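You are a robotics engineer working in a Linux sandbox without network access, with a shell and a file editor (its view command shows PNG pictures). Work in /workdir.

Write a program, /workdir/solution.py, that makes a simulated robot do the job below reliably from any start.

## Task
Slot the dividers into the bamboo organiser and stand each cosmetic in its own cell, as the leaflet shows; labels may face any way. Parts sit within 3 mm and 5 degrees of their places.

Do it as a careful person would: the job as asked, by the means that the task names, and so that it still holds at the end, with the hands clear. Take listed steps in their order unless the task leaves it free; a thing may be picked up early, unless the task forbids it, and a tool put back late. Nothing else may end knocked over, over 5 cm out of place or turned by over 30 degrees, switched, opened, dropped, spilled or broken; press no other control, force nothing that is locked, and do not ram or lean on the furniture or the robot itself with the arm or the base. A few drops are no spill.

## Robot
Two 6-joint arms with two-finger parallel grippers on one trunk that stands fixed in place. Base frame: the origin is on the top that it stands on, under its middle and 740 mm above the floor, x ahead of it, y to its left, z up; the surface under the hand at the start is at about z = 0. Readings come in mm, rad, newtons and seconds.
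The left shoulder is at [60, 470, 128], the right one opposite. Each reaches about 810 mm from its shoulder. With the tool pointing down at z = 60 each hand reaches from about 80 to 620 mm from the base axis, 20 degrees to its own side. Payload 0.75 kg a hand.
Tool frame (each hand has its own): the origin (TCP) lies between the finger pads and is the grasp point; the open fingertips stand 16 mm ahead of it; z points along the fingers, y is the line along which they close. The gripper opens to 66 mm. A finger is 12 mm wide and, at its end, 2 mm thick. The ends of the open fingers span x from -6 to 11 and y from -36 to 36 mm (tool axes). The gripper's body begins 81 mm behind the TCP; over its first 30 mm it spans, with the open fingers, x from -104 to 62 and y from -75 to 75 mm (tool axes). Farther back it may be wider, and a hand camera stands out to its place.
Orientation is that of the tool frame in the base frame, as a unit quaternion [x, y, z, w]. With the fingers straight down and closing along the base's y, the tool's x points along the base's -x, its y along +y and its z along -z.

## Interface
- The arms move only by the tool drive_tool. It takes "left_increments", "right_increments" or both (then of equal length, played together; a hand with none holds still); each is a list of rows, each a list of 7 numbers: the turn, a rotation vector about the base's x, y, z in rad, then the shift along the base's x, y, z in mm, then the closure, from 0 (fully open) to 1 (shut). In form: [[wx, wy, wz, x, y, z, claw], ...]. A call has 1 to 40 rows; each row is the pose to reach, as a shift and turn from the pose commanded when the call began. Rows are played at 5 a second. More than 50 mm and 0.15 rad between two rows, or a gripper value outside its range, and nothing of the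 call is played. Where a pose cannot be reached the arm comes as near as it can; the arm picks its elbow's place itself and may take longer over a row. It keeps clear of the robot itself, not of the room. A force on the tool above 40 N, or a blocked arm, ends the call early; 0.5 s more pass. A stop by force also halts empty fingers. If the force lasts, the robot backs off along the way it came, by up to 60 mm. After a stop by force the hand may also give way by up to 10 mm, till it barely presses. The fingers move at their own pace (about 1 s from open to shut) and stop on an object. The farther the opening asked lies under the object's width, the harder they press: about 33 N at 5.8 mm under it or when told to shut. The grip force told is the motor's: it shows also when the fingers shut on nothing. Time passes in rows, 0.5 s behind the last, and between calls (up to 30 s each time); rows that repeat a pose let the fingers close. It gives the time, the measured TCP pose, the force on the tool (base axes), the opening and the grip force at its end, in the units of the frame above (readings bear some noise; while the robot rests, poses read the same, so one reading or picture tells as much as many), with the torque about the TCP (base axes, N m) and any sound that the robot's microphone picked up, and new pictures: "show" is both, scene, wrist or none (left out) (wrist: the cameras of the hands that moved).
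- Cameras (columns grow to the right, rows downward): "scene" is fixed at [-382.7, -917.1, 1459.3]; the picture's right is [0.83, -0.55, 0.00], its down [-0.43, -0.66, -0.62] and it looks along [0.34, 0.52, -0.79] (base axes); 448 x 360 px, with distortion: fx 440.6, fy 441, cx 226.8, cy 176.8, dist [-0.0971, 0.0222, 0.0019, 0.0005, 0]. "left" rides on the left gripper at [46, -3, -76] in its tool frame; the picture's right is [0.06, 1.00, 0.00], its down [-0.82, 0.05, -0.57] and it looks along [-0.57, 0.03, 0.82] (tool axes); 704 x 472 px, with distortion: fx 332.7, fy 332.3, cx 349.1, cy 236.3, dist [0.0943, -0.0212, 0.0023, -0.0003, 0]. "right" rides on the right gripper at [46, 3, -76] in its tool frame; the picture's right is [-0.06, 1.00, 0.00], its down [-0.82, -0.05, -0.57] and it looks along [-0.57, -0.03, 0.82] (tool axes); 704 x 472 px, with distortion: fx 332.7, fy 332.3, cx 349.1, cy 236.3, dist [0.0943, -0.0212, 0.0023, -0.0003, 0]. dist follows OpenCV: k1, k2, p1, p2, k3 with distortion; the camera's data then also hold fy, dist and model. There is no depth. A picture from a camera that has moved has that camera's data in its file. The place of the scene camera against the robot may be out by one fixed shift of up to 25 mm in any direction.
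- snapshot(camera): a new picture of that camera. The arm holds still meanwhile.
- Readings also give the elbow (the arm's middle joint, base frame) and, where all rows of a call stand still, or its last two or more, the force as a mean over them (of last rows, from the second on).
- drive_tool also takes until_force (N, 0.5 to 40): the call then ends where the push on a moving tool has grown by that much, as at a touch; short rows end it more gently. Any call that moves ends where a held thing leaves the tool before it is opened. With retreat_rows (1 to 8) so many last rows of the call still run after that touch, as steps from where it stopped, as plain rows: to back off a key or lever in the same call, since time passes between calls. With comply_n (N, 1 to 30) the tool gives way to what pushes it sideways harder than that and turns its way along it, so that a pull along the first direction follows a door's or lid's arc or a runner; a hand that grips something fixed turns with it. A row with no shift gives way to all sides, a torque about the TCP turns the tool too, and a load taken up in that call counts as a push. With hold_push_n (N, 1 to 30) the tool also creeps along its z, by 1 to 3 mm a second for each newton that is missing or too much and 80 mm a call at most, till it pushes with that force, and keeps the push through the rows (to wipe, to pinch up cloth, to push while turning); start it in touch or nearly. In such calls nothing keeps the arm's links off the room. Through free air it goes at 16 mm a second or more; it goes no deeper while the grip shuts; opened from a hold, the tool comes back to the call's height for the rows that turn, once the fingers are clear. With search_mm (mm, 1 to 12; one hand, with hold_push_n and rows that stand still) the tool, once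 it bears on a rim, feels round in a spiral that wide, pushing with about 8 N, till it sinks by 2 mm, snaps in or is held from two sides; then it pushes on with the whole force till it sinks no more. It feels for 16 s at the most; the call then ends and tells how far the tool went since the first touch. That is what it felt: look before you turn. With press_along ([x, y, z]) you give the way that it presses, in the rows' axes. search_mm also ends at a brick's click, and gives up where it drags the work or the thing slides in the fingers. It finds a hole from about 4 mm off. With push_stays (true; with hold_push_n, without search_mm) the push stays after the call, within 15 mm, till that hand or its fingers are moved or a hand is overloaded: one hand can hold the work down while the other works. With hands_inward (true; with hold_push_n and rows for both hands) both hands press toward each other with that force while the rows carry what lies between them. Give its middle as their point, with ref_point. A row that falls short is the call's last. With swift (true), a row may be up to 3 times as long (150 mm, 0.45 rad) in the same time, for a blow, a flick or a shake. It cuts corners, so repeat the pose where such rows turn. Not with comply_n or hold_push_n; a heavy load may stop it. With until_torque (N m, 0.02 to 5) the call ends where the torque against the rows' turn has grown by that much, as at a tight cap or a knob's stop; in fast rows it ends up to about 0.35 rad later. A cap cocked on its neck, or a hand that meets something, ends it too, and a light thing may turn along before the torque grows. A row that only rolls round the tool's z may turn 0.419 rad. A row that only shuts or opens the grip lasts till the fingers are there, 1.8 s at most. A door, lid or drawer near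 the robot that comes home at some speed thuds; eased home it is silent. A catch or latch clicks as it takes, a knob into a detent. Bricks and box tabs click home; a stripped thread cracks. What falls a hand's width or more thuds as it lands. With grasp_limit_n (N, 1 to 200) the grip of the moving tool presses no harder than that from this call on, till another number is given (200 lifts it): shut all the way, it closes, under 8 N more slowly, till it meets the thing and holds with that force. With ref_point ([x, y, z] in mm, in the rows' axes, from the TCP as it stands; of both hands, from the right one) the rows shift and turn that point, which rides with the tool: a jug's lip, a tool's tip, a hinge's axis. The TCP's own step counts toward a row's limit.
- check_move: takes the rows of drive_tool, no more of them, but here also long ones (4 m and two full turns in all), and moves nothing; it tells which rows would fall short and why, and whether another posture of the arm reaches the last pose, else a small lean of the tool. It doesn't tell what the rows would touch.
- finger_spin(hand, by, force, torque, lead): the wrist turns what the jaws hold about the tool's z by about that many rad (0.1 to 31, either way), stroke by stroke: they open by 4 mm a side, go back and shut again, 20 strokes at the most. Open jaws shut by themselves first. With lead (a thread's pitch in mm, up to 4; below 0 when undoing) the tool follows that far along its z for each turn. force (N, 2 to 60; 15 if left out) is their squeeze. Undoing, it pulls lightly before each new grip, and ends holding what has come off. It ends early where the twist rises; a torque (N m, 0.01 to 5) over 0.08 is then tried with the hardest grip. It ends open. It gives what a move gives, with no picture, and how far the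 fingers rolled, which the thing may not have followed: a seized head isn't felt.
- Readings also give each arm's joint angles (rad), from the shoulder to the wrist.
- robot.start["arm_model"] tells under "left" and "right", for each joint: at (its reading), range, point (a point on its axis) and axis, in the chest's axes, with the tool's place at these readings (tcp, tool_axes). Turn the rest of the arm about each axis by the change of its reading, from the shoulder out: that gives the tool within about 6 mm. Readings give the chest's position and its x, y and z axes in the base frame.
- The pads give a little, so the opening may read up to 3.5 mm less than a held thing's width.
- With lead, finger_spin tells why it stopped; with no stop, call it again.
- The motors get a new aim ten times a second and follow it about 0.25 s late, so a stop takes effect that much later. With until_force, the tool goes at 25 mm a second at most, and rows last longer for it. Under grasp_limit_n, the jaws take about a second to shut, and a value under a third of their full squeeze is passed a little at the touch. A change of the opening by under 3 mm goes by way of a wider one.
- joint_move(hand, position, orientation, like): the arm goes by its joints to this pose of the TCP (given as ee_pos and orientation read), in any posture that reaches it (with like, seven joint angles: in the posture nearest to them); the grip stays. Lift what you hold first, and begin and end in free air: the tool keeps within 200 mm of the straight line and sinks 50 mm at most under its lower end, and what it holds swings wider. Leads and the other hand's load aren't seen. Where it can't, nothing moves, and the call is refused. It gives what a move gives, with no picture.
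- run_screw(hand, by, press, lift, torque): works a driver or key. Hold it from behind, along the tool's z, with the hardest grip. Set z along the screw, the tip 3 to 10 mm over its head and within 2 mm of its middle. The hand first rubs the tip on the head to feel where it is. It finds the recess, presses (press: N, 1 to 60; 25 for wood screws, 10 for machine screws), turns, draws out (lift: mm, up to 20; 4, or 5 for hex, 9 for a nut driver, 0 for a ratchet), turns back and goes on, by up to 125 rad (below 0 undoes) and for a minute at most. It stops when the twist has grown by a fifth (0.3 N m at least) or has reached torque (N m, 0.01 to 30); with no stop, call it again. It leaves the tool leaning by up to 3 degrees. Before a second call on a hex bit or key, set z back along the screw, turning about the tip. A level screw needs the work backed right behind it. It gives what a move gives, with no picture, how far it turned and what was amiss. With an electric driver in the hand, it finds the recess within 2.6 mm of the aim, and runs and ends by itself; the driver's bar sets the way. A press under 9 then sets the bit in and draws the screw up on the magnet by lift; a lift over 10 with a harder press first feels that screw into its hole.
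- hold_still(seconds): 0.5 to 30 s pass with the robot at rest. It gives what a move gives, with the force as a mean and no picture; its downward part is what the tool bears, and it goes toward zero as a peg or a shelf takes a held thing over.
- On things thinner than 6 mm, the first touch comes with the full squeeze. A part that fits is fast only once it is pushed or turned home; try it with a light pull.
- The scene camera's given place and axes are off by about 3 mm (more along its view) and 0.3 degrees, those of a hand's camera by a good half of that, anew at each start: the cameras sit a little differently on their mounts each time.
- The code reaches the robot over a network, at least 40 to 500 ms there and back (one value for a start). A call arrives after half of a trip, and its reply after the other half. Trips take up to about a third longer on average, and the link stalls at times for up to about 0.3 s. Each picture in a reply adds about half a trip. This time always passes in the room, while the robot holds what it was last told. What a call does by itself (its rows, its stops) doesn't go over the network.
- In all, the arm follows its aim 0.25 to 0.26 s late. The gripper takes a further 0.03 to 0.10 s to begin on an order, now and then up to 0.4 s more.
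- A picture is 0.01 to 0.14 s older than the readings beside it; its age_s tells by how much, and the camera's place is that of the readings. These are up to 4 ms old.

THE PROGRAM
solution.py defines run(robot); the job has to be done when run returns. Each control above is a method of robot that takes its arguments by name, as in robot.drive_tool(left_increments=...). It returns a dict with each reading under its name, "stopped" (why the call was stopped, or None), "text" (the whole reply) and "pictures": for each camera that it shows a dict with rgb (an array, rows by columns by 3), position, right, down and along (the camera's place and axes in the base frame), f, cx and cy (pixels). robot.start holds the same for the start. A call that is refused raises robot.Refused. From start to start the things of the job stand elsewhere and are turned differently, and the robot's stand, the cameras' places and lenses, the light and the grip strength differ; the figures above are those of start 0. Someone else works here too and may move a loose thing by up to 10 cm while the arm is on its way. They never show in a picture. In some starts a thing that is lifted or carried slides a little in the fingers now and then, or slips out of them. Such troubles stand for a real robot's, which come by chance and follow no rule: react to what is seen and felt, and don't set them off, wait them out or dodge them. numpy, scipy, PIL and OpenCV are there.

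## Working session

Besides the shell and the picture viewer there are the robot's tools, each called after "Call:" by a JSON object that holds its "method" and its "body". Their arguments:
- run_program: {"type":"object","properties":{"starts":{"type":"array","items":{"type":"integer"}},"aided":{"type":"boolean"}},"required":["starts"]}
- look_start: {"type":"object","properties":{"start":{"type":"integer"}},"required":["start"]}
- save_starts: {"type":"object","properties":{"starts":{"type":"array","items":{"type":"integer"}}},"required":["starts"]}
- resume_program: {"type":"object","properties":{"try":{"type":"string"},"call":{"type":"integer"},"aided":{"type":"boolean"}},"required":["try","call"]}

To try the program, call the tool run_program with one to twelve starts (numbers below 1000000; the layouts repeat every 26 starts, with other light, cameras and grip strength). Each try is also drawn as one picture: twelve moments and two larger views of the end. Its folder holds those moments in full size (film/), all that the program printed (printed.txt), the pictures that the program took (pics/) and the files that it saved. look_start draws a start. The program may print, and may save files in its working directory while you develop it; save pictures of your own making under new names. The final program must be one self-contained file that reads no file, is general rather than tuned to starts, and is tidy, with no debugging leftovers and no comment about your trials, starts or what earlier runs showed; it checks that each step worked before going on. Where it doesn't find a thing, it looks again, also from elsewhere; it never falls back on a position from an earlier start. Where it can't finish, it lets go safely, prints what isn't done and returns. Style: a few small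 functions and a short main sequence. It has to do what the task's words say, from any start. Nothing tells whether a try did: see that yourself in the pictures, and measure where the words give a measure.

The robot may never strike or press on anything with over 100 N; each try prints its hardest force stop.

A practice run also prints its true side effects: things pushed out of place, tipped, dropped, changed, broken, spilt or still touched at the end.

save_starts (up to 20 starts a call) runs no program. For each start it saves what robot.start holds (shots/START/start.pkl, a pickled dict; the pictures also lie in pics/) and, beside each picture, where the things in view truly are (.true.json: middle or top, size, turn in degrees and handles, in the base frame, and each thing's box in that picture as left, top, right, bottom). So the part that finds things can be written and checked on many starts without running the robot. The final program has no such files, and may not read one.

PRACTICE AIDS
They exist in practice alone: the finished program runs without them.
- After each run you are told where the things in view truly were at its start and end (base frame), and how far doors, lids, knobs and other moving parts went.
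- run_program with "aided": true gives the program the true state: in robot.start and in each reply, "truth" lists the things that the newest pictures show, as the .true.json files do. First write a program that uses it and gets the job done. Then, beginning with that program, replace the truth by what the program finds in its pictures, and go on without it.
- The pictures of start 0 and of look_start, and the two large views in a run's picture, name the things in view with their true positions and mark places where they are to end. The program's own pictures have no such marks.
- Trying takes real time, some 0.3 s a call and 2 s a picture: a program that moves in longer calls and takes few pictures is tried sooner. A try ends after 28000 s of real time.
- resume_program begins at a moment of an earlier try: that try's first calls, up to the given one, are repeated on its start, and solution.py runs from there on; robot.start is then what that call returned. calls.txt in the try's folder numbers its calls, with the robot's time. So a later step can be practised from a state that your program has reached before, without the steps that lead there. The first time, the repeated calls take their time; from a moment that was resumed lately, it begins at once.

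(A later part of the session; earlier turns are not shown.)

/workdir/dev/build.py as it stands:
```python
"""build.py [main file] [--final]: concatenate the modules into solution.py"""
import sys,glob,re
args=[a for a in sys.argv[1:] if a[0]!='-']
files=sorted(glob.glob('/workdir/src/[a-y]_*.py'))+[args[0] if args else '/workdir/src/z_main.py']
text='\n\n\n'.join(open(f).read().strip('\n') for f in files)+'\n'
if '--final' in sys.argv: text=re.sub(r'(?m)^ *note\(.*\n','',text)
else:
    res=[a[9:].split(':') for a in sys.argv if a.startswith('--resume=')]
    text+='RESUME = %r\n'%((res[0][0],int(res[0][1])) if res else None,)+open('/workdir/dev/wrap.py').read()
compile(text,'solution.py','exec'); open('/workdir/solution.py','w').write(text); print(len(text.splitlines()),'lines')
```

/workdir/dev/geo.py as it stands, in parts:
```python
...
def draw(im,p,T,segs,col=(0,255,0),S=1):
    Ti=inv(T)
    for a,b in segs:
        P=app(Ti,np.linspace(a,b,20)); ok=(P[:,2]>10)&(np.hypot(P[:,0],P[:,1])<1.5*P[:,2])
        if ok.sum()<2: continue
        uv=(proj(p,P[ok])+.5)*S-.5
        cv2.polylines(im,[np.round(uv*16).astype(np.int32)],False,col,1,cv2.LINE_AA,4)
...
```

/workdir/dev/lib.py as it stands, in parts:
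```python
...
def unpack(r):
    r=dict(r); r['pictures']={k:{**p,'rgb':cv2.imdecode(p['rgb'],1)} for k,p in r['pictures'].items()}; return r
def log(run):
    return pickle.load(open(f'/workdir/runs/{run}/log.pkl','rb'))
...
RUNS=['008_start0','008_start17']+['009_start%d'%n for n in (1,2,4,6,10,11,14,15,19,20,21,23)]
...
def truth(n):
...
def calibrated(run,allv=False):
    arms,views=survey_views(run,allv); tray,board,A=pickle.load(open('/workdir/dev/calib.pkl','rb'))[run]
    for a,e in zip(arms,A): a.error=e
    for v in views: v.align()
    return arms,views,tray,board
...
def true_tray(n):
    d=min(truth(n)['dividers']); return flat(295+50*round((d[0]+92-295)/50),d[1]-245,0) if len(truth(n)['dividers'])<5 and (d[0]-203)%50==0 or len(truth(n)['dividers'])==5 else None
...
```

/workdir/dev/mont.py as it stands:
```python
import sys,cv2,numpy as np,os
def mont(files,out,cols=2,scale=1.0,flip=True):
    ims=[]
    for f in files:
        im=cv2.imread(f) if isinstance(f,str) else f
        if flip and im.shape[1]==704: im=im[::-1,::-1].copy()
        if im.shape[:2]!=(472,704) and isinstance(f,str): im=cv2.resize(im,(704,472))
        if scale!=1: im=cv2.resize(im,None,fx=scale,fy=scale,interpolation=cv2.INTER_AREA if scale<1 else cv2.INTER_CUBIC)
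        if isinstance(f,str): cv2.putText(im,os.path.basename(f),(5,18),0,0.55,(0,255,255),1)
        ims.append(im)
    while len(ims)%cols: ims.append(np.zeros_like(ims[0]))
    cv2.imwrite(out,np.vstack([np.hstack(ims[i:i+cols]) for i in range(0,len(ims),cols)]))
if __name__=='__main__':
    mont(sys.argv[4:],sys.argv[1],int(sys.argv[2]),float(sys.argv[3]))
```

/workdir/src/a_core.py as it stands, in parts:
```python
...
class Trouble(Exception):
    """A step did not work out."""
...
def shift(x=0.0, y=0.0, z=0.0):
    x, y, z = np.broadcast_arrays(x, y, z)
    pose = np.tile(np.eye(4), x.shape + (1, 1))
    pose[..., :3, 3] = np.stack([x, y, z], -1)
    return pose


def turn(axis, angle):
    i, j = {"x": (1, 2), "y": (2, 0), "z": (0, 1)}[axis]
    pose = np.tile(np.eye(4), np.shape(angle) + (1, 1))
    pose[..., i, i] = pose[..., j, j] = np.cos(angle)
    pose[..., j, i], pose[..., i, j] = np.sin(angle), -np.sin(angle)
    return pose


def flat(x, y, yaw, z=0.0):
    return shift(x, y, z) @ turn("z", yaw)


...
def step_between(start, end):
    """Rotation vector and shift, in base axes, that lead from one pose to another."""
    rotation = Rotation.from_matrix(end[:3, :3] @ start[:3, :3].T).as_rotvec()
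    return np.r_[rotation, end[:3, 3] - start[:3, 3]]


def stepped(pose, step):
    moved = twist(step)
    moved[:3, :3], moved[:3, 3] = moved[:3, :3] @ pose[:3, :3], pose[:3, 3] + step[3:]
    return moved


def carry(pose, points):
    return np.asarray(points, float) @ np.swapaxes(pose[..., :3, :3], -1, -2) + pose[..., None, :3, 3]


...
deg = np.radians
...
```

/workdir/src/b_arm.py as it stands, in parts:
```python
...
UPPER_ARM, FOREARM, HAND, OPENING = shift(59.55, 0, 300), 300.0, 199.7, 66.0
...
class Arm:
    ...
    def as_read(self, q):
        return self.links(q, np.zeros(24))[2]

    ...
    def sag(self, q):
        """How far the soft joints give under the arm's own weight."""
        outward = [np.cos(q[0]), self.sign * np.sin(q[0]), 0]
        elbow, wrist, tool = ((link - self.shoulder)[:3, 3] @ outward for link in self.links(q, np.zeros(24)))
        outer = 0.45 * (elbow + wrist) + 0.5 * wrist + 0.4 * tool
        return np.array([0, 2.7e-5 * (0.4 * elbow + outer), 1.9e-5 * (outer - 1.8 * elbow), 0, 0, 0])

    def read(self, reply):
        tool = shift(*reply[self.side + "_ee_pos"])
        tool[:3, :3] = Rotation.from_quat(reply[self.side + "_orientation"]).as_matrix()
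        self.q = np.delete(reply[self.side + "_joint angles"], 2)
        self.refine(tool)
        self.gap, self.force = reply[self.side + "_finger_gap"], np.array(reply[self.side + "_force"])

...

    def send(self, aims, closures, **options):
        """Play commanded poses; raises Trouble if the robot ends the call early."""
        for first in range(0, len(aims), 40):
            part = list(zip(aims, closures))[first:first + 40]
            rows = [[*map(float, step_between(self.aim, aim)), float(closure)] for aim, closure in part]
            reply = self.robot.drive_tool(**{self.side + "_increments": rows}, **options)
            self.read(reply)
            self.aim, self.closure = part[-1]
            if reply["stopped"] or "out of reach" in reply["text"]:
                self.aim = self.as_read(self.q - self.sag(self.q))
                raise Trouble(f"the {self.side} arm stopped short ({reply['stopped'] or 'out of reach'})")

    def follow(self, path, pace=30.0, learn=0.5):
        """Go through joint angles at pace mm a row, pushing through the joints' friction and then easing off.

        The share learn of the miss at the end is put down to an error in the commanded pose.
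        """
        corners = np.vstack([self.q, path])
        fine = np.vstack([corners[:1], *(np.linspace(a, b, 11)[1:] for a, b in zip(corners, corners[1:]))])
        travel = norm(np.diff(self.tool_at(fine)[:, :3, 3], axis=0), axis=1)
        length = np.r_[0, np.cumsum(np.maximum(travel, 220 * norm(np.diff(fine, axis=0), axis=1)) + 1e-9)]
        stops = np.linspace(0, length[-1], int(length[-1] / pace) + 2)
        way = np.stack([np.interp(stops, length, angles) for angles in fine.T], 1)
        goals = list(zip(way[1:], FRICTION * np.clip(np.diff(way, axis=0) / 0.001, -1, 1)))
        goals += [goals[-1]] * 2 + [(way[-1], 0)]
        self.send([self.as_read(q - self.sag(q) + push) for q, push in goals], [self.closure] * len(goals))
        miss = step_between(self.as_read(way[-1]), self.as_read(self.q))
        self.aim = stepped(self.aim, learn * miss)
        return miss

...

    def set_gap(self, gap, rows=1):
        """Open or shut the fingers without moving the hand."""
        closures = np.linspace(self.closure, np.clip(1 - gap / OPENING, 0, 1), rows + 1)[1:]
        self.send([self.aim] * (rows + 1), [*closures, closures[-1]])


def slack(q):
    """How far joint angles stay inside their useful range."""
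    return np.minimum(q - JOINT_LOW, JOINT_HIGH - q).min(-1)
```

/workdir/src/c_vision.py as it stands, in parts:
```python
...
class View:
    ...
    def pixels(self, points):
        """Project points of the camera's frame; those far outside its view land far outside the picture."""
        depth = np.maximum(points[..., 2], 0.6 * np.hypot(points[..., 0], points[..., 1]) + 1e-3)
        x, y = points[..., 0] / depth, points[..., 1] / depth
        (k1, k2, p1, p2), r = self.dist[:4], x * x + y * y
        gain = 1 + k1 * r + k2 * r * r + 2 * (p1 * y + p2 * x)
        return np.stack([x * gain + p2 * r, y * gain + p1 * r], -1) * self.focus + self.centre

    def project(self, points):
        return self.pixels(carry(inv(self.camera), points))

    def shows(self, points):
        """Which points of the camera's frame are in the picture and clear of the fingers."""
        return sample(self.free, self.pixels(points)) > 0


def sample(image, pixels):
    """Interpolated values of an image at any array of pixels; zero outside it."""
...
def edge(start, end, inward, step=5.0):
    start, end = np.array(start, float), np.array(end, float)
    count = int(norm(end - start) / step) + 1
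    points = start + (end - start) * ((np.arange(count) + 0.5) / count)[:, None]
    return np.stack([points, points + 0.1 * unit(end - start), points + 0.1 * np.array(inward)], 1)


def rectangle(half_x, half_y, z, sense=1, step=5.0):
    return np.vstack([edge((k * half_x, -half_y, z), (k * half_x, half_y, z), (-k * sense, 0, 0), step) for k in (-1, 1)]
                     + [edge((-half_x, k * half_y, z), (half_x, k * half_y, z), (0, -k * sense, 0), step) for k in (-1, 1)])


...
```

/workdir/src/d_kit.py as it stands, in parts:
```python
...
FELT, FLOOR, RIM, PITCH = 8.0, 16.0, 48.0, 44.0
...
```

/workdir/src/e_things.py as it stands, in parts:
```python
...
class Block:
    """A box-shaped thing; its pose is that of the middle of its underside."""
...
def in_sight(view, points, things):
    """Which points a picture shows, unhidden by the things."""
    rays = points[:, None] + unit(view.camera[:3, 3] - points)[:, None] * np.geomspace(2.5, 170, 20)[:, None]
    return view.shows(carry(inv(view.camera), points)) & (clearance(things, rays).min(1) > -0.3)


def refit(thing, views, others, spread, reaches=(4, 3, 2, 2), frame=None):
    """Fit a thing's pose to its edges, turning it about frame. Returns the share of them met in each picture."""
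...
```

Call:
{"method": "run_program", "body": {"starts": [0,2]}}

```text
start 0: the program ran to its end; ended at 8 s after 6 calls; force stops 0; side effects: none; picture: runs/010_start0/film.png
truly, at the start (base frame, mm): long divider middle [203.0, 263.0, 26.0], turned -90.0 degrees; long divider middle [257.0, 263.0, 26.0], turned -90.0 degrees; short divider middle [311.0, 263.0, 26.0], turned -90.0 degrees; short divider middle [365.0, 263.0, 26.0], turned -90.0 degrees; short divider middle [419.0, 263.0, 26.0], turned -90.0 degrees; primer bottle middle [329.0, -229.0, 58.0], turned 86.0 degrees; face mist middle [216.0, -402.0, 54.0], turned 23.0 degrees; lip gloss middle [347.0, -297.0, 57.0], turned -90.0 degrees; kabuki brush middle [116.0, -39.0, 46.0], turned -19.0 degrees; red lipstick middle [108.0, -104.0, 38.0], turned 119.0 degrees; pink lipstick middle [157.0, 74.0, 38.0], turned 67.0 degrees; orange lipstick middle [188.0, 123.0, 46.0], turned -39.0 degrees; blush stick middle [247.0, -174.0, 43.0], turned -34.0 degrees; blue nail varnish middle [97.0, -261.0, 14.0], turned -93.0 degrees; green nail varnish middle [432.0, -302.0, 45.0], turned 120.0 degrees; yellow nail varnish middle [333.0, -151.0, 45.0], turned 14.0 degrees
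truly, at the end (base frame, mm): long divider middle [203.0, 263.0, 26.0], turned -90.0 degrees; long divider middle [257.0, 263.0, 26.0], turned -90.0 degrees; short divider middle [311.0, 263.0, 26.0], turned -90.0 degrees; short divider middle [365.0, 263.0, 26.0], turned -90.0 degrees; short divider middle [419.0, 263.0, 26.0], turned -90.0 degrees; primer bottle middle [329.0, -229.0, 58.0], turned 86.0 degrees; face mist middle [216.0, -402.0, 54.0], turned 23.0 degrees; lip gloss middle [347.0, -297.0, 57.0], turned -90.0 degrees; kabuki brush middle [116.0, -39.0, 46.0], turned -19.0 degrees; red lipstick middle [108.0, -104.0, 38.0], turned 119.0 degrees; pink lipstick middle [157.0, 74.0, 38.0], turned 67.0 degrees; orange lipstick middle [188.0, 123.0, 46.0], turned -39.0 degrees; blush stick middle [247.0, -174.0, 43.0], turned -34.0 degrees; blue nail varnish middle [97.0, -261.0, 14.0], turned -93.0 degrees; green nail varnish middle [432.0, -302.0, 45.0], turned 120.0 degrees; yellow nail varnish middle [333.0, -151.0, 45.0], turned 14.0 degrees
2, in run
    _run(_LOG)
    ~~~~^^^^^^
  File "solution.py", line 586, in run
    arm.follow([arm.joints_for(stance(*view))], 35, 0)
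    ~~~~~~~~~~^^^^^^^^^^^^^^^^^^^^^^^^^^^^^^^^^^^^^^^^
  File "solution.py", line 172, in follow
    self.send([self.as_read(q - self.sag(q) + push) for q, push in goals], [self.closure] * len(goals))
    ~~~~~~~~~^^^^^^^^^^^^^^^^^^^^^^^^^^^^^^^^^^^^^^^^^^^^^^^^^^^^^^^^^^^^^^^^^^^^^^^^^^^^^^^^^^^^^^^^^^
  File "solution.py", line 152, in send
    reply = self.robot.drive_tool(**{self.side + "_increments": rows}, **options)
  File "solution.py", line 664, in call
    reply = getattr(self._robot, name)(**args)
           ~~~~~~~~~~~~^^
Refused: row 1 steps farther than a row can; nothing moved

calls 5 pics 2 cpu 0 real 11

start 2: the program ran to its end; ended at 8 s after 6 calls; force stops 0; side effects: none; picture: runs/010_start2/film.png
truly, at the start (base frame, mm): long divider middle [253.0, 263.0, 26.0], turned -90.0 degrees; long divider middle [307.0, 263.0, 26.0], turned -90.0 degrees; short divider middle [361.0, 263.0, 26.0], turned -90.0 degrees; short divider middle [415.0, 263.0, 26.0], turned -90.0 degrees; short divider middle [469.0, 263.0, 26.0], turned -90.0 degrees; primer bottle middle [481.0, -141.0, 58.0], turned 111.0 degrees; face mist middle [458.0, 34.0, 62.0], turned -39.0 degrees; lip gloss middle [397.0, -297.0, 57.0], turned -90.0 degrees; kabuki brush middle [446.0, -379.0, 40.0], turned 51.0 degrees; red lipstick middle [190.0, 104.0, 38.0], turned -163.0 degrees; pink lipstick middle [301.0, -234.0, 46.0], turned 45.0 degrees; orange lipstick middle [457.0, -78.0, 46.0], turned -179.0 degrees; blush stick middle [168.0, -113.0, 35.0], turned -57.0 degrees; blue nail varnish middle [347.0, -112.0, 45.0], turned -114.0 degrees; green nail varnish middle [234.0, -392.0, 37.0], turned -47.0 degrees; yellow nail varnish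 middle [359.0, -258.0, 45.0], turned -88.0 degrees
truly, at the end (base frame, mm): long divider middle [253.0, 263.0, 26.0], turned -90.0 degrees; long divider middle [307.0, 263.0, 26.0], turned -90.0 degrees; short divider middle [361.0, 263.0, 26.0], turned -90.0 degrees; short divider middle [415.0, 263.0, 26.0], turned -90.0 degrees; short divider middle [469.0, 263.0, 26.0], turned -90.0 degrees; primer bottle middle [481.0, -141.0, 58.0], turned 111.0 degrees; face mist middle [458.0, 34.0, 62.0], turned -39.0 degrees; lip gloss middle [397.0, -297.0, 57.0], turned -90.0 degrees; kabuki brush middle [446.0, -379.0, 40.0], turned 51.0 degrees; red lipstick middle [190.0, 104.0, 38.0], turned -163.0 degrees; pink lipstick middle [301.0, -234.0, 46.0], turned 45.0 degrees; orange lipstick middle [457.0, -78.0, 46.0], turned -179.0 degrees; blush stick middle [168.0, -113.0, 35.0], turned -57.0 degrees; blue nail varnish middle [347.0, -112.0, 45.0], turned -114.0 degrees; green nail varnish middle [234.0, -392.0, 37.0], turned -47.0 degrees; yellow nail varnish middle [359.0, -258.0, 45.0], turned -88.0 degrees
2, in run
    _run(_LOG)
    ~~~~^^^^^^
  File "solution.py", line 586, in run
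    arm.follow([arm.joints_for(stance(*view))], 35, 0)
    ~~~~~~~~~~^^^^^^^^^^^^^^^^^^^^^^^^^^^^^^^^^^^^^^^^
  File "solution.py", line 172, in follow
    self.send([self.as_read(q - self.sag(q) + push) for q, push in goals], [self.closure] * len(goals))
    ~~~~~~~~~^^^^^^^^^^^^^^^^^^^^^^^^^^^^^^^^^^^^^^^^^^^^^^^^^^^^^^^^^^^^^^^^^^^^^^^^^^^^^^^^^^^^^^^^^^
  File "solution.py", line 152, in send
    reply = self.robot.drive_tool(**{self.side + "_increments": rows}, **options)
  File "solution.py", line 664, in call
    reply = getattr(self._robot, name)(**args)
           ~~~~~~~~~~~~^^
Refused: row 1 steps farther than a row can; nothing moved

calls 5 pics 2 cpu 0 real 10
```

```bash
cd /workdir && python - <<'E'
s=open('src/b_arm.py').read()
old=s[s.index('    def send('):s.index('    def follow(')]
new='''    def send(self, aims, closure, **options):
        """Play commanded poses; raises Trouble if the robot ends the call early."""
        steps = [(a, step_between(a, b)) for a, b in zip([self.aim, *aims], aims)]
        counts = [int(max(norm(step[:3]) / 0.14, norm(step[3:]) / 45)) + 1 for _, step in steps]
        aims = [stepped(a, step * k / count) for (a, step), count in zip(steps, counts) for k in range(1, count + 1)]
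        for first in range(0, len(aims), 40):
            part = aims[first:first + 40]
            rows = [[*map(float, step_between(self.aim, aim)), float(closure)] for aim in part]
            reply = self.robot.drive_tool(**{self.side + "_increments": rows}, **options)
            self.read(reply)
            self.aim, self.closure = part[-1], closure
            if reply["stopped"] or "out of reach" in reply["text"]:
                self.aim = self.as_read(self.q - self.sag(self.q))
                raise Trouble(f"the {self.side} arm stopped short ({reply['stopped'] or 'out of reach'})")

'''
s=s.replace(old,new).replace("for q, push in goals], [self.closure] * len(goals))","for q, push in goals], self.closure)").replace("220 * norm","270 * norm")
old=s[s.index('    def set_gap('):s.index('def slack(')]
s=s.replace(old,'''    def set_gap(self, gap, **options):
        """Open or shut the fingers without moving the hand."""
        self.send([self.aim] * 2, np.clip(1 - gap / OPENING, 0, 1), **options)


''')
open('src/b_arm.py','w').write(s)
s=open('dev/m_div.py').read()
import re
s=re.sub(r'set_gap\((\d+), \d\)',r'set_gap(\1)',s)
open('dev/m_div.py','w').write(s)
E
python dev/build.py dev/m_div.py
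```

```text
691 lines
```

Call:
{"method": "run_program", "body": {"starts": [0]}}

```text
start 0: the program ran to its end; ended at 169 s after 99 calls; force stops 0; side effects: none; picture: runs/011_start0/film.png
truly, at the start (base frame, mm): long divider middle [203.0, 263.0, 26.0], turned -90.0 degrees; long divider middle [257.0, 263.0, 26.0], turned -90.0 degrees; short divider middle [311.0, 263.0, 26.0], turned -90.0 degrees; short divider middle [365.0, 263.0, 26.0], turned -90.0 degrees; short divider middle [419.0, 263.0, 26.0], turned -90.0 degrees; primer bottle middle [329.0, -229.0, 58.0], turned 86.0 degrees; face mist middle [216.0, -402.0, 54.0], turned 23.0 degrees; lip gloss middle [347.0, -297.0, 57.0], turned -90.0 degrees; kabuki brush middle [116.0, -39.0, 46.0], turned -19.0 degrees; red lipstick middle [108.0, -104.0, 38.0], turned 119.0 degrees; pink lipstick middle [157.0, 74.0, 38.0], turned 67.0 degrees; orange lipstick middle [188.0, 123.0, 46.0], turned -39.0 degrees; blush stick middle [247.0, -174.0, 43.0], turned -34.0 degrees; blue nail varnish middle [97.0, -261.0, 14.0], turned -93.0 degrees; green nail varnish middle [432.0, -302.0, 45.0], turned 120.0 degrees; yellow nail varnish middle [333.0, -151.0, 45.0], turned 14.0 degrees
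truly, at the end (base frame, mm): long divider middle [317.0, 18.0, 34.0], turned -90.0 degrees; long divider middle [273.0, 18.0, 34.0], turned -90.0 degrees; short divider middle [311.0, 263.0, 26.0], turned -90.0 degrees; short divider middle [365.0, 263.0, 26.0], turned -90.0 degrees; short divider middle [419.0, 263.0, 26.0], turned -90.0 degrees; primer bottle middle [329.0, -229.0, 58.0], turned 86.0 degrees; face mist middle [216.0, -402.0, 54.0], turned 23.0 degrees; lip gloss middle [347.0, -297.0, 57.0], turned -90.0 degrees; kabuki brush middle [116.0, -39.0, 46.0], turned -19.0 degrees; red lipstick middle [108.0, -104.0, 38.0], turned 119.0 degrees; pink lipstick middle [157.0, 74.0, 38.0], turned 67.0 degrees; orange lipstick middle [188.0, 123.0, 46.0], turned -39.0 degrees; blush stick middle [247.0, -174.0, 43.0], turned -34.0 degrees; blue nail varnish middle [97.0, -261.0, 14.0], turned -93.0 degrees; green nail varnish middle [432.0, -302.0, 45.0], turned 120.0 degrees; yellow nail varnish middle [333.0, -151.0, 45.0], turned 14.0 degrees
calls 99 pics 24 cpu 4 real 265
```

```bash
cd /workdir && cat runs/011_start0/notes.txt | cut -c1-190
```

```text
[22] lock left [ 0.01  0.01  0.   -0.88 -0.43  1.79] [0.98]
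[22] lock right [ 0.03  0.02  0.01  0.53 -0.7   2.84] [0.95]
[22] calibration [ 0.26 -0.39  0.13 -0.65 -0.6  -0.15  0.57 -0.17 -0.08 -2.87  0.15 -3.33] [295.4   15.83  -0.    19.9    0.08  -0.  ] [0.96 0.92 0.91 0.89 0.97 0.95 0.94 0.93 0.96 0.99 0.83
[22] divider long -113.00 245.00 0.7026723
[22] divider long -59.00 245.00 0.62327516
[22] divider short 50.00 245.00 0.7117984
[22] divider short -4.00 245.00 0.673295
[22] divider short 105.00 245.00 0.6694637
[22] refit long divider [-0.   -0.   -0.02  0.95  0.13  0.  ] [0.   0.   0.04 0.04 0.07 0.  ] [0.89 0.9  0.85 0.66 0.9  0.84]
[22] refit long divider [-0.   -0.    0.05  0.97  0.17  0.  ] [0.   0.   0.05 0.04 0.06 0.  ] [0.87 0.91 0.82 0.86 0.92 0.85]
[22] refit short divider [-0.    0.   -0.06  0.06  0.31  0.  ] [0.   0.   0.08 0.06 0.1  0.  ] [0.78 0.84 0.76 0.7  0.62]
[22] refit short divider [-0.    0.    0.02  0.03  0.3   0.  ] [0.   0.   0.08 0.06 0.08 0.  ] [0.75 0.85 0.72 0.81 0.87 0.69 0.4  0.57]
[22] refit short divider [-0.   -0.   -0.05 -0.83  0.13  0.  ] [0.   0.   0.08 0.06 0.13 0.  ] [0.69 0.52 0.65 0.58 0.36]
[26] refit long divider [ 0.   -0.    0.   -0.27 -1.09  0.34] [0.   0.   0.06 0.05 0.65 0.7 ] [0.96]
[28]   settle [ 0.36  0.2  -0.13  0.12  1.63 -1.74] [ 0.7 -0.8 -1.1]
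[29]   settle [-0.51 -0.19  0.35  0.82 -1.62  0.63] [ 0.3 -0.1  0. ]
[30]   settle [ 0.23  0.23 -0.14 -0.55  0.86 -2.  ] [ 0.4 -0.7 -1.3]
[31]   settle [-0.05 -0.16  0.02 -0.04  0.21  0.08] [-2.   4.1  0.5]
[32] gripped 3.00 [-0.29 -0.29  0.03  0.5  -0.61 -0.03] [-1.  -0.4  0.8]
[33] lifted 3.00 [-0.1 -1.5 -1.3]
[37]   settle [ 0.06 -0.    0.28  1.13  1.38  2.18] [-2.9  5.3 -1.8]
[38]   settle [-0.01 -0.07  0.19  0.67  0.69  1.49] [-4.3  5.6 -1.9]
[39]   settle [ 0.14  0.09  0.09 -1.05 -0.22  0.17] [-2.8  5.5 -0.5]
[40]   settle [-0.11  0.   -0.06 -0.07 -0.85  0.27] [-4.4  6.1 -2.3]
[41]   settle [-0.08 -0.14 -0.06  0.55 -0.69  0.86] [-2.9  5.7 -1.5]
[42]   settle [-0.18 -0.09 -0.06  0.32 -1.13  0.92] [-0.4  1.1 -0.3]
[43]   settle [-0.18 -0.09 -0.05  0.31 -0.66  0.21] [ 0.1  1.3 -1.5]
[44]   settle [ 0.01 -0.07  0.11  0.34  0.1   0.35] [-0.2 -0.3 -0.4]
[47] refit long divider [ 0.28 -0.65  0.01  0.98  1.44  0.76] [0.6  0.81 0.76 1.23 0.65 1.56] [0.67]
[48] down 34 [ 0.16 -0.08 -0.07  0.81 -0.3  32.82] [ 0.7 -1.7 -0.9]
[49] down 28 [-0.08 -0.17 -0.07  0.5  -0.13 29.4 ] [-2.1  3.2  0.1]
[50] down 20 [-0.02 -0.07 -0.09  0.15 -0.21 19.71] [ 0.7 -1.  -0.4]
[51] down 10 [-0.02 -0.06 -0.1  -0.08  0.05  9.59] [-1.8  4.3 -0.9]
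[52] down 0 [-0.18 -0.07  0.03  0.59 -0.96  0.33] [ 1.6 -2.7 -0.1]
[53] down -5 [-0.33 -0.2   0.02  0.81 -1.3  -0.14] [ 1.1 -1.7  4.7]
[60] refit long divider [ 0.4   0.28  0.03  0.28 -0.44  1.31] [0.32 0.15 0.06 0.05 0.24 0.28] [0.88 0.69]
[64] refit long divider [-0.    0.   -0.03 -0.07 -0.58  0.11] [0.   0.   0.06 0.05 0.67 0.72] [0.95]
[66]   settle [ 0.22  0.01 -0.01 -0.5   1.28  0.4 ] [ 1.6 -0.2 -1.1]
[67]   settle [ 0.23  0.14  0.02 -0.53  0.72 -0.83] [ 0.5  0.6 -1.8]
[68]   settle [-0.49 -0.13  0.1   0.23 -1.43  1.92] [-0.2  0.3  0. ]
[69]   settle [-0.11 -0.01  0.01  0.26 -0.54 -0.18] [ 2.1 -2.1 -2. ]
[70] gripped 3.00 [ 0.03 -0.15 -0.16  0.59 -0.13 -0.17] [ 3.3 -2.4 -0.6]
[71] lifted 3.00 [ 0.3  0.6 -1.1]
[75]   settle [-0.25 -0.19 -0.21 -0.18 -2.09  0.62] [ 3.  -7.9  0.1]
[76]   settle [ 0.05  0.16  0.01 -0.82 -0.48  0.49] [ 3.1 -7.8  0.2]
[77]   settle [ 0.09 -0.14 -0.07 -0.39  1.22  0.84] [ 1.5 -2.2 -1.9]
[78]   settle [-0.14  0.05 -0.2  -1.23  0.42  1.21] [-1.4  2.8 -0.6]
[79]   settle [ 0.05  0.13 -0.06 -0.77  0.07 -0.93] [ 1.  -3.1 -0.2]
[80]   settle [ 0.02  0.07  0.02 -0.31 -0.15  0.55] [-1.   1.  -1.3]
[81]   settle [ 0.17 -0.11 -0.04  0.34  0.35  0.53] [-0.8  2.  -1.7]
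[82]   settle [-0.39 -0.18  0.04  0.54 -1.64  0.76] [ 2.2 -4.7  1.1]
[85] refit long divider [ 0.05 -0.5  -0.06  0.87  1.33  1.21] [0.61 0.41 0.4  0.68 0.59 1.15] [0.79]
[86] down 34 [ 0.05  0.16 -0.07  1.35  1.84 32.79] [-1.3  1.7  0.2]
[87] down 28 [-0.16 -0.11  0.01  0.88 -0.13 27.31] [ 0.3  1.2 -1.5]
[88] down 20 [-0.06  0.02 -0.01 -0.48  0.4  18.66] [-2.2  4.1 -2.5]
[89] down 10 [ 0.07  0.15 -0.02 -0.47  0.16 10.21] [-1.9  3.8 -2.2]
[90] down 0 [-0.02  0.08  0.05  0.33 -0.    1.39] [ 2.5 -5.3  1.3]
[91] down -5 [-0.18  0.07  0.19  0.79 -0.34 -0.77] [-1.3  3.   3.8]
[98] refit long divider [ 0.1  -0.01 -0.12  0.19 -0.04  0.61] [0.25 0.14 0.06 0.06 0.24 0.2 ] [0.93 0.65]
```

```bash
cd /workdir && cat > dev/pics.py <<'E'
"""pics.py RUN cols scale call-numbers...: montage of the snapshots at/before those call numbers"""
from lib import *
from mont import mont
d=log(sys.argv[1]); ims=[]
for k in map(int,sys.argv[4:]):
    while not d['calls'][k-1][2]['pictures']: k-=1
    for p in unpack(d['calls'][k-1][2])['pictures'].values():
        im=np.uint8(255*(p['rgb'][::-1,::-1,::-1]/255)**.7).copy(); cv2.putText(im,str(k),(5,25),0,.8,(0,255,255),2); ims.append(im)
mont(ims,'/workdir/v/p.png',int(sys.argv[2]),float(sys.argv[3]),False)
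E
cd dev && python pics.py 011_start0 2 1 26 35 46 47 97 98; head -50 ../runs/011_start0/calls.txt | tail -8 | cut -c1-200
```

```text
43 87.9 s drive_tool
44 89.3 s drive_tool
45 90.7 s drive_tool
46 90.8 s snapshot
47 91.0 s snapshot
48 92.6 s drive_tool
49 94.2 s drive_tool
50 96.0 s drive_tool
```

View /workdir/v/p.png

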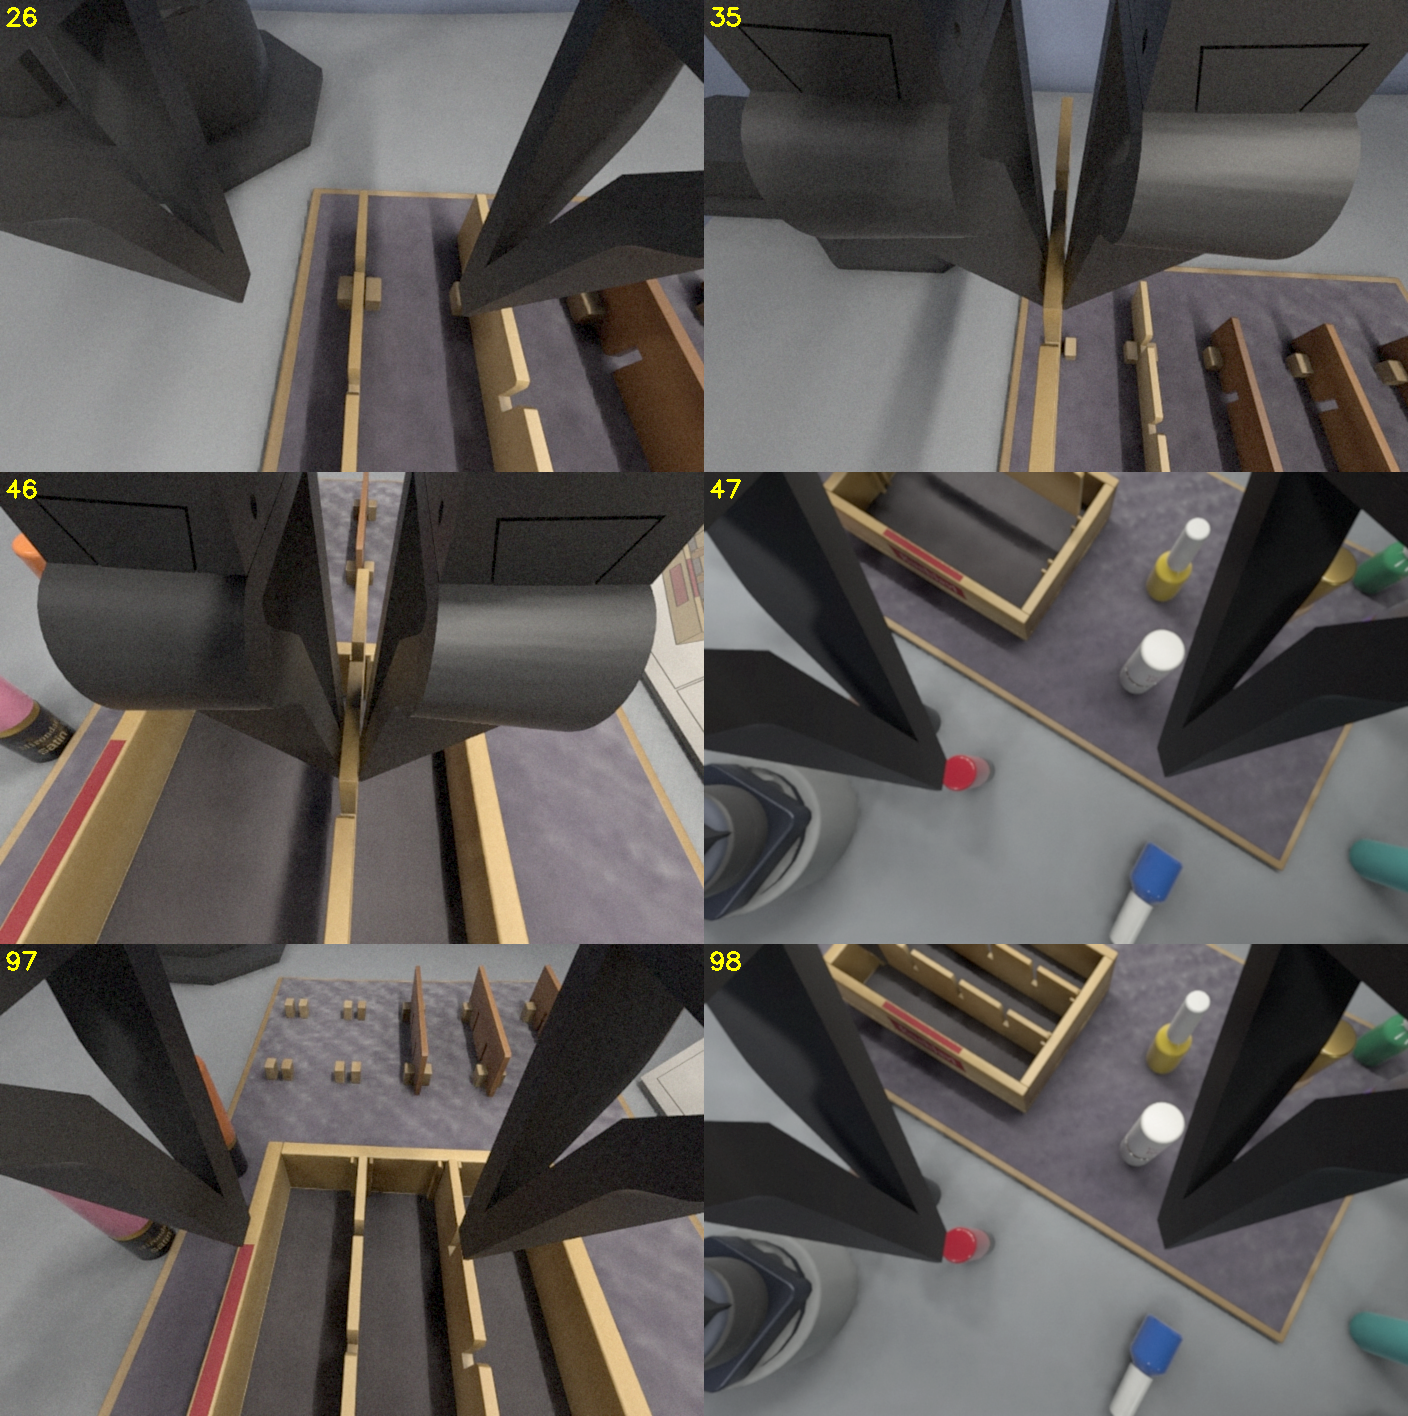

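```bash
cd /workdir && cat > dev/crop.py <<'E'
from lib import *
from mont import mont
def crops(views,P,n=4,half=70,size=340,draw=None):
    out=[]
    for v in views:
        p=carry(inv(v.camera),[P]); 
        if v.shows(p)[0]: 
            c=v.pixels(p)[0]; h=half*333/p[0,2]; s=size/2/h
            M=np.array([[-s,0,size/2+s*c[0]],[0,-s,size/2+s*c[1]]]); im=cv2.warpAffine(np.uint8(255*(v.rgb[:,:,::-1]/255)**.7),M,(size,size),flags=cv2.INTER_CUBIC)
            if draw:
                for x in draw(v): cv2.circle(im,tuple(map(int,M@np.r_[x,1])),1,(0,255,0),-1)
            out.append((norm(p),im))
    out=[i for _,i in sorted(out,key=lambda x:x[0])][:n]
    return out+[np.zeros((size,size,3),np.uint8)]*(n-len(out))
if __name__=='__main__':
    ims=[]
    for run,names in (('009_start2',['kabuki brush']),('008_start17',['blue nail varnish','yellow nail varnish']),('009_start6',['red lipstick'])):
        arms,views,tray,board=calibrated(run); n=int(run.split('start')[1]); T=truth(n); G=tray@inv(true_tray(n))
        for k in names: print(T[k],tray[:2,3]); ims+=crops(views,carry(G,[T[k]['centre']])[0],5,size=300)
    mont(ims,'/workdir/v/p.png',5,1,False)
E
cd dev && python crop.py
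```

```text
{'name': 'kabuki brush', 'centre': [446.0, -379.0, 40.0], 'size': [34.0, 34.0, 91.0], 'yaw': 51.0, 'tilt': 50, 'foot_top_z': [-7.0, 87.0]} [350.88  14.93]
{'name': 'blue nail varnish', 'centre': [359.0, -389.0, 31.0], 'size': [30.0, 30.0, 74.0], 'yaw': 18.0, 'tilt': 57, 'foot_top_z': [-5.0, 68.0]} [343.14  18.08]
{'name': 'yellow nail varnish', 'centre': [412.0, -389.0, 34.0], 'size': [30.0, 30.0, 74.0], 'yaw': -12.0, 'tilt': 50, 'foot_top_z': [-5.0, 73.0]} [343.14  18.08]
{'name': 'red lipstick', 'centre': [486.0, 103.0, 36.0], 'size': [22.0, 22.0, 76.0], 'yaw': 23.0, 'tilt': 39, 'foot_top_z': [-2.0, 74.0]} [294.91  70.97]
```

View /workdir/v/p.png

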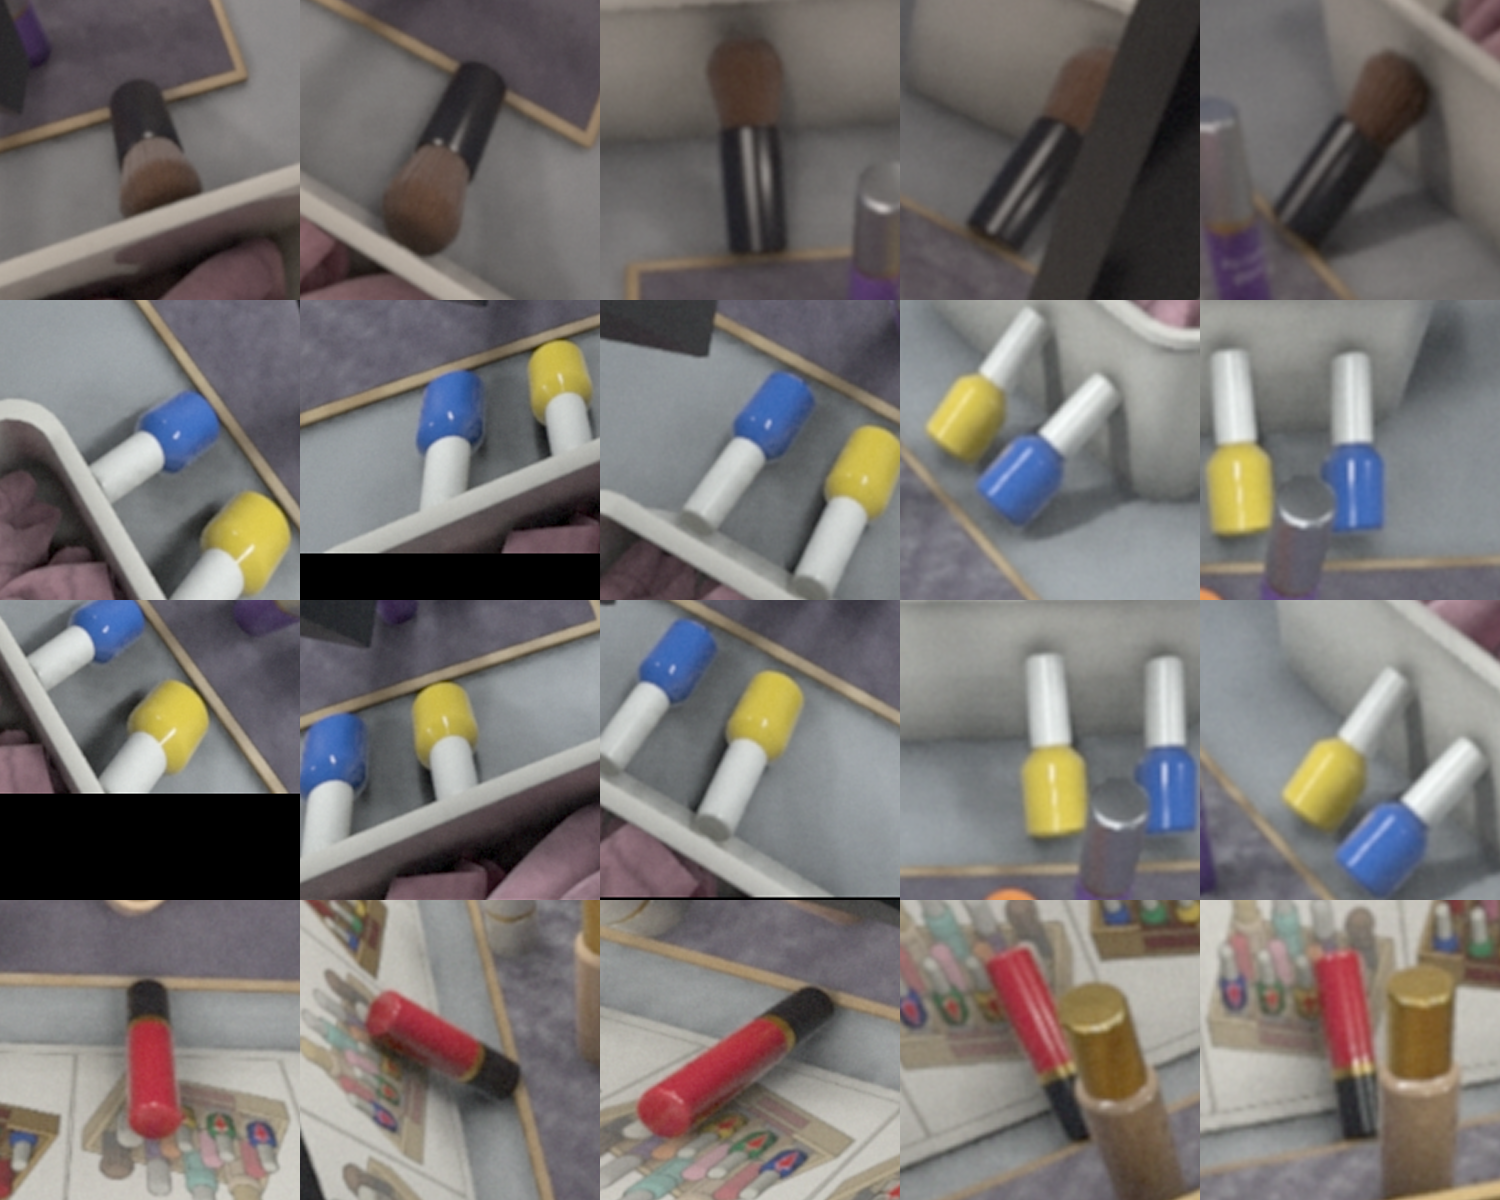

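```bash
cd /workdir && cat >> src/f_find.py <<'E'


def hunt(thing, views, others):
    """Place a large fixture: try places all round its expected one, then fit it to its edges."""
    tries = shift(*np.mgrid[-60:61:4, -60:61:4].reshape(2, -1)) @ thing.pose
    score = 0
    for view in views:
        marks = thing.marks[in_sight(view, carry(thing.pose, thing.marks[:, 0]), others)]
        inside, outside = (sample(view.rgb, view.project(carry(tries, marks[:, 0] + k * (marks[:, 2] - marks[:, 0])))) for k in (30, -30))
        score = score + np.clip((inside - outside) @ [0.7, 0.3, 0], -10, 25).sum(1)
    thing.pose = tries[np.argmax(score)]
    refit(thing, views, others, (0, 0, 0.04, 4, 4, 0), (7, 5, 3, 2))
    return thing.pose


def find_fixtures(views, tray, board):
    """Everything that stays where it is: the ground, the organiser, the leaflet, the tub, the wall and the robot's trunk."""
    sheet = np.vstack([edge((-60, -210, 0), (-60, 210, 0), (0, 0, 1), 10), *(edge((-60, y, 0), (-60, y, 300), (0, -y / 210, 0), 10) for y in (-210, 210))])
    leaflet = Block("leaflet", board @ shift(170) @ turn("y", deg(30)) @ shift(60), (120, 420, 300), sheet)
    hunt(leaflet, views, [])
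    rim = rectangle(121, 90, 6, step=6)
    rim = Block("tub", board @ shift(75, -520, 84), (242, 180, 6), rim[(np.abs(rim[:, 0, :2]) < (96, 65)).any(1)])
    tub = hunt(rim, views, []) @ shift(z=-84)
    walls = [Block("organiser", tray @ flat(*place, FELT), (8, length, RIM - FELT))
             for place, length in (((68, 0, 0), 188), ((-68, 0, 0), 188), ((0, 90, deg(90)), 144), ((0, -90, deg(90)), 144))]
    return [Block("table", shift(z=-100), (4000, 4000, 100)), Block("board", board, (289, 730, FELT)),
            Block("organiser", tray, (144, 188, FLOOR)), *walls, leaflet, rim, Block("tub", tub, (228, 166, 90)),
            Block("tub", tub, (200, 140, 135)), Block("wall", board @ shift(y=680), (2000, 200, 1500)),
            Block("trunk", shift(-25), (150, 110, 900))]
E
cat > dev/u4.py <<'E'
from lib import *
from mont import mont
import time
ims=[]
for run in RUNS:
    arms,views,tray,board=calibrated(run); t=time.time()
    F=find_fixtures(views,tray,board); L,R=F[7],F[8]
    f=lambda p:np.r_[(inv(board)@p)[:2,3],np.degrees(np.arctan2(-p[0,1],p[1,1]))].round(1)
    print(run,'%.1f'%(time.time()-t),f(L.pose@shift(-60)),f(R.pose))
    if run in RUNS[2:6]:
      for k in (4,11,13):
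        v=views[k]; im=np.uint8(255*(v.rgb[:,:,::-1]/255)**.7).copy()
        for T in(L,R):
            for x in v.project(carry(T.pose,T.marks[:,0])): cv2.circle(im,(int(x[0]),int(x[1])),1,(0,0,255),-1)
        ims.append(im)
mont(ims,'/workdir/v/p.png',3,.72)
E
cd dev && python u4.py
```

```text
008_start0 0.2 [172.7   1.5   0.1] [  74.4 -519.5   -0.1]
008_start17 0.1 [175.3  -2.2  -0.2] [  74.3 -524.2    1.2]
009_start1 0.2 [175.1  -1.3   0.4] [  74.8 -516.1    0.3]
009_start2 0.1 [175.4  -2.5  -0.4] [  74.3 -521.6   -0.4]
009_start4 0.2 [171.4   2.1   0.8] [  74.8 -519.3    0.4]
009_start6 0.2 [174.4  -1.4   0.3] [  74.3 -519.3    0.3]
009_start10 0.1 [166.8  16.4  -0.3] [  74.2 -519.4   -0.2]
009_start11 0.2 [181.5  -5.2  -0.4] [  74.9 -520.1   -0.7]
009_start14 0.1 [172.3  25.2  -0.3] [  74.7 -519.3    0.5]
009_start15 0.2 [171.   25.8   0.1] [  74.4 -515.5    0. ]
009_start19 0.1 [174.   -4.8  -0.1] [  76.1 -519.     0.1]
009_start20 0.1 [172.   -5.   -0.5] [  73.8 -519.3    0.4]
009_start21 0.2 [176.1  -3.3  -0.5] [  74.6 -519.4   -0.5]
009_start23 0.1 [174.4  -2.1   0.7] [  74.3 -519.4    0.7]
```

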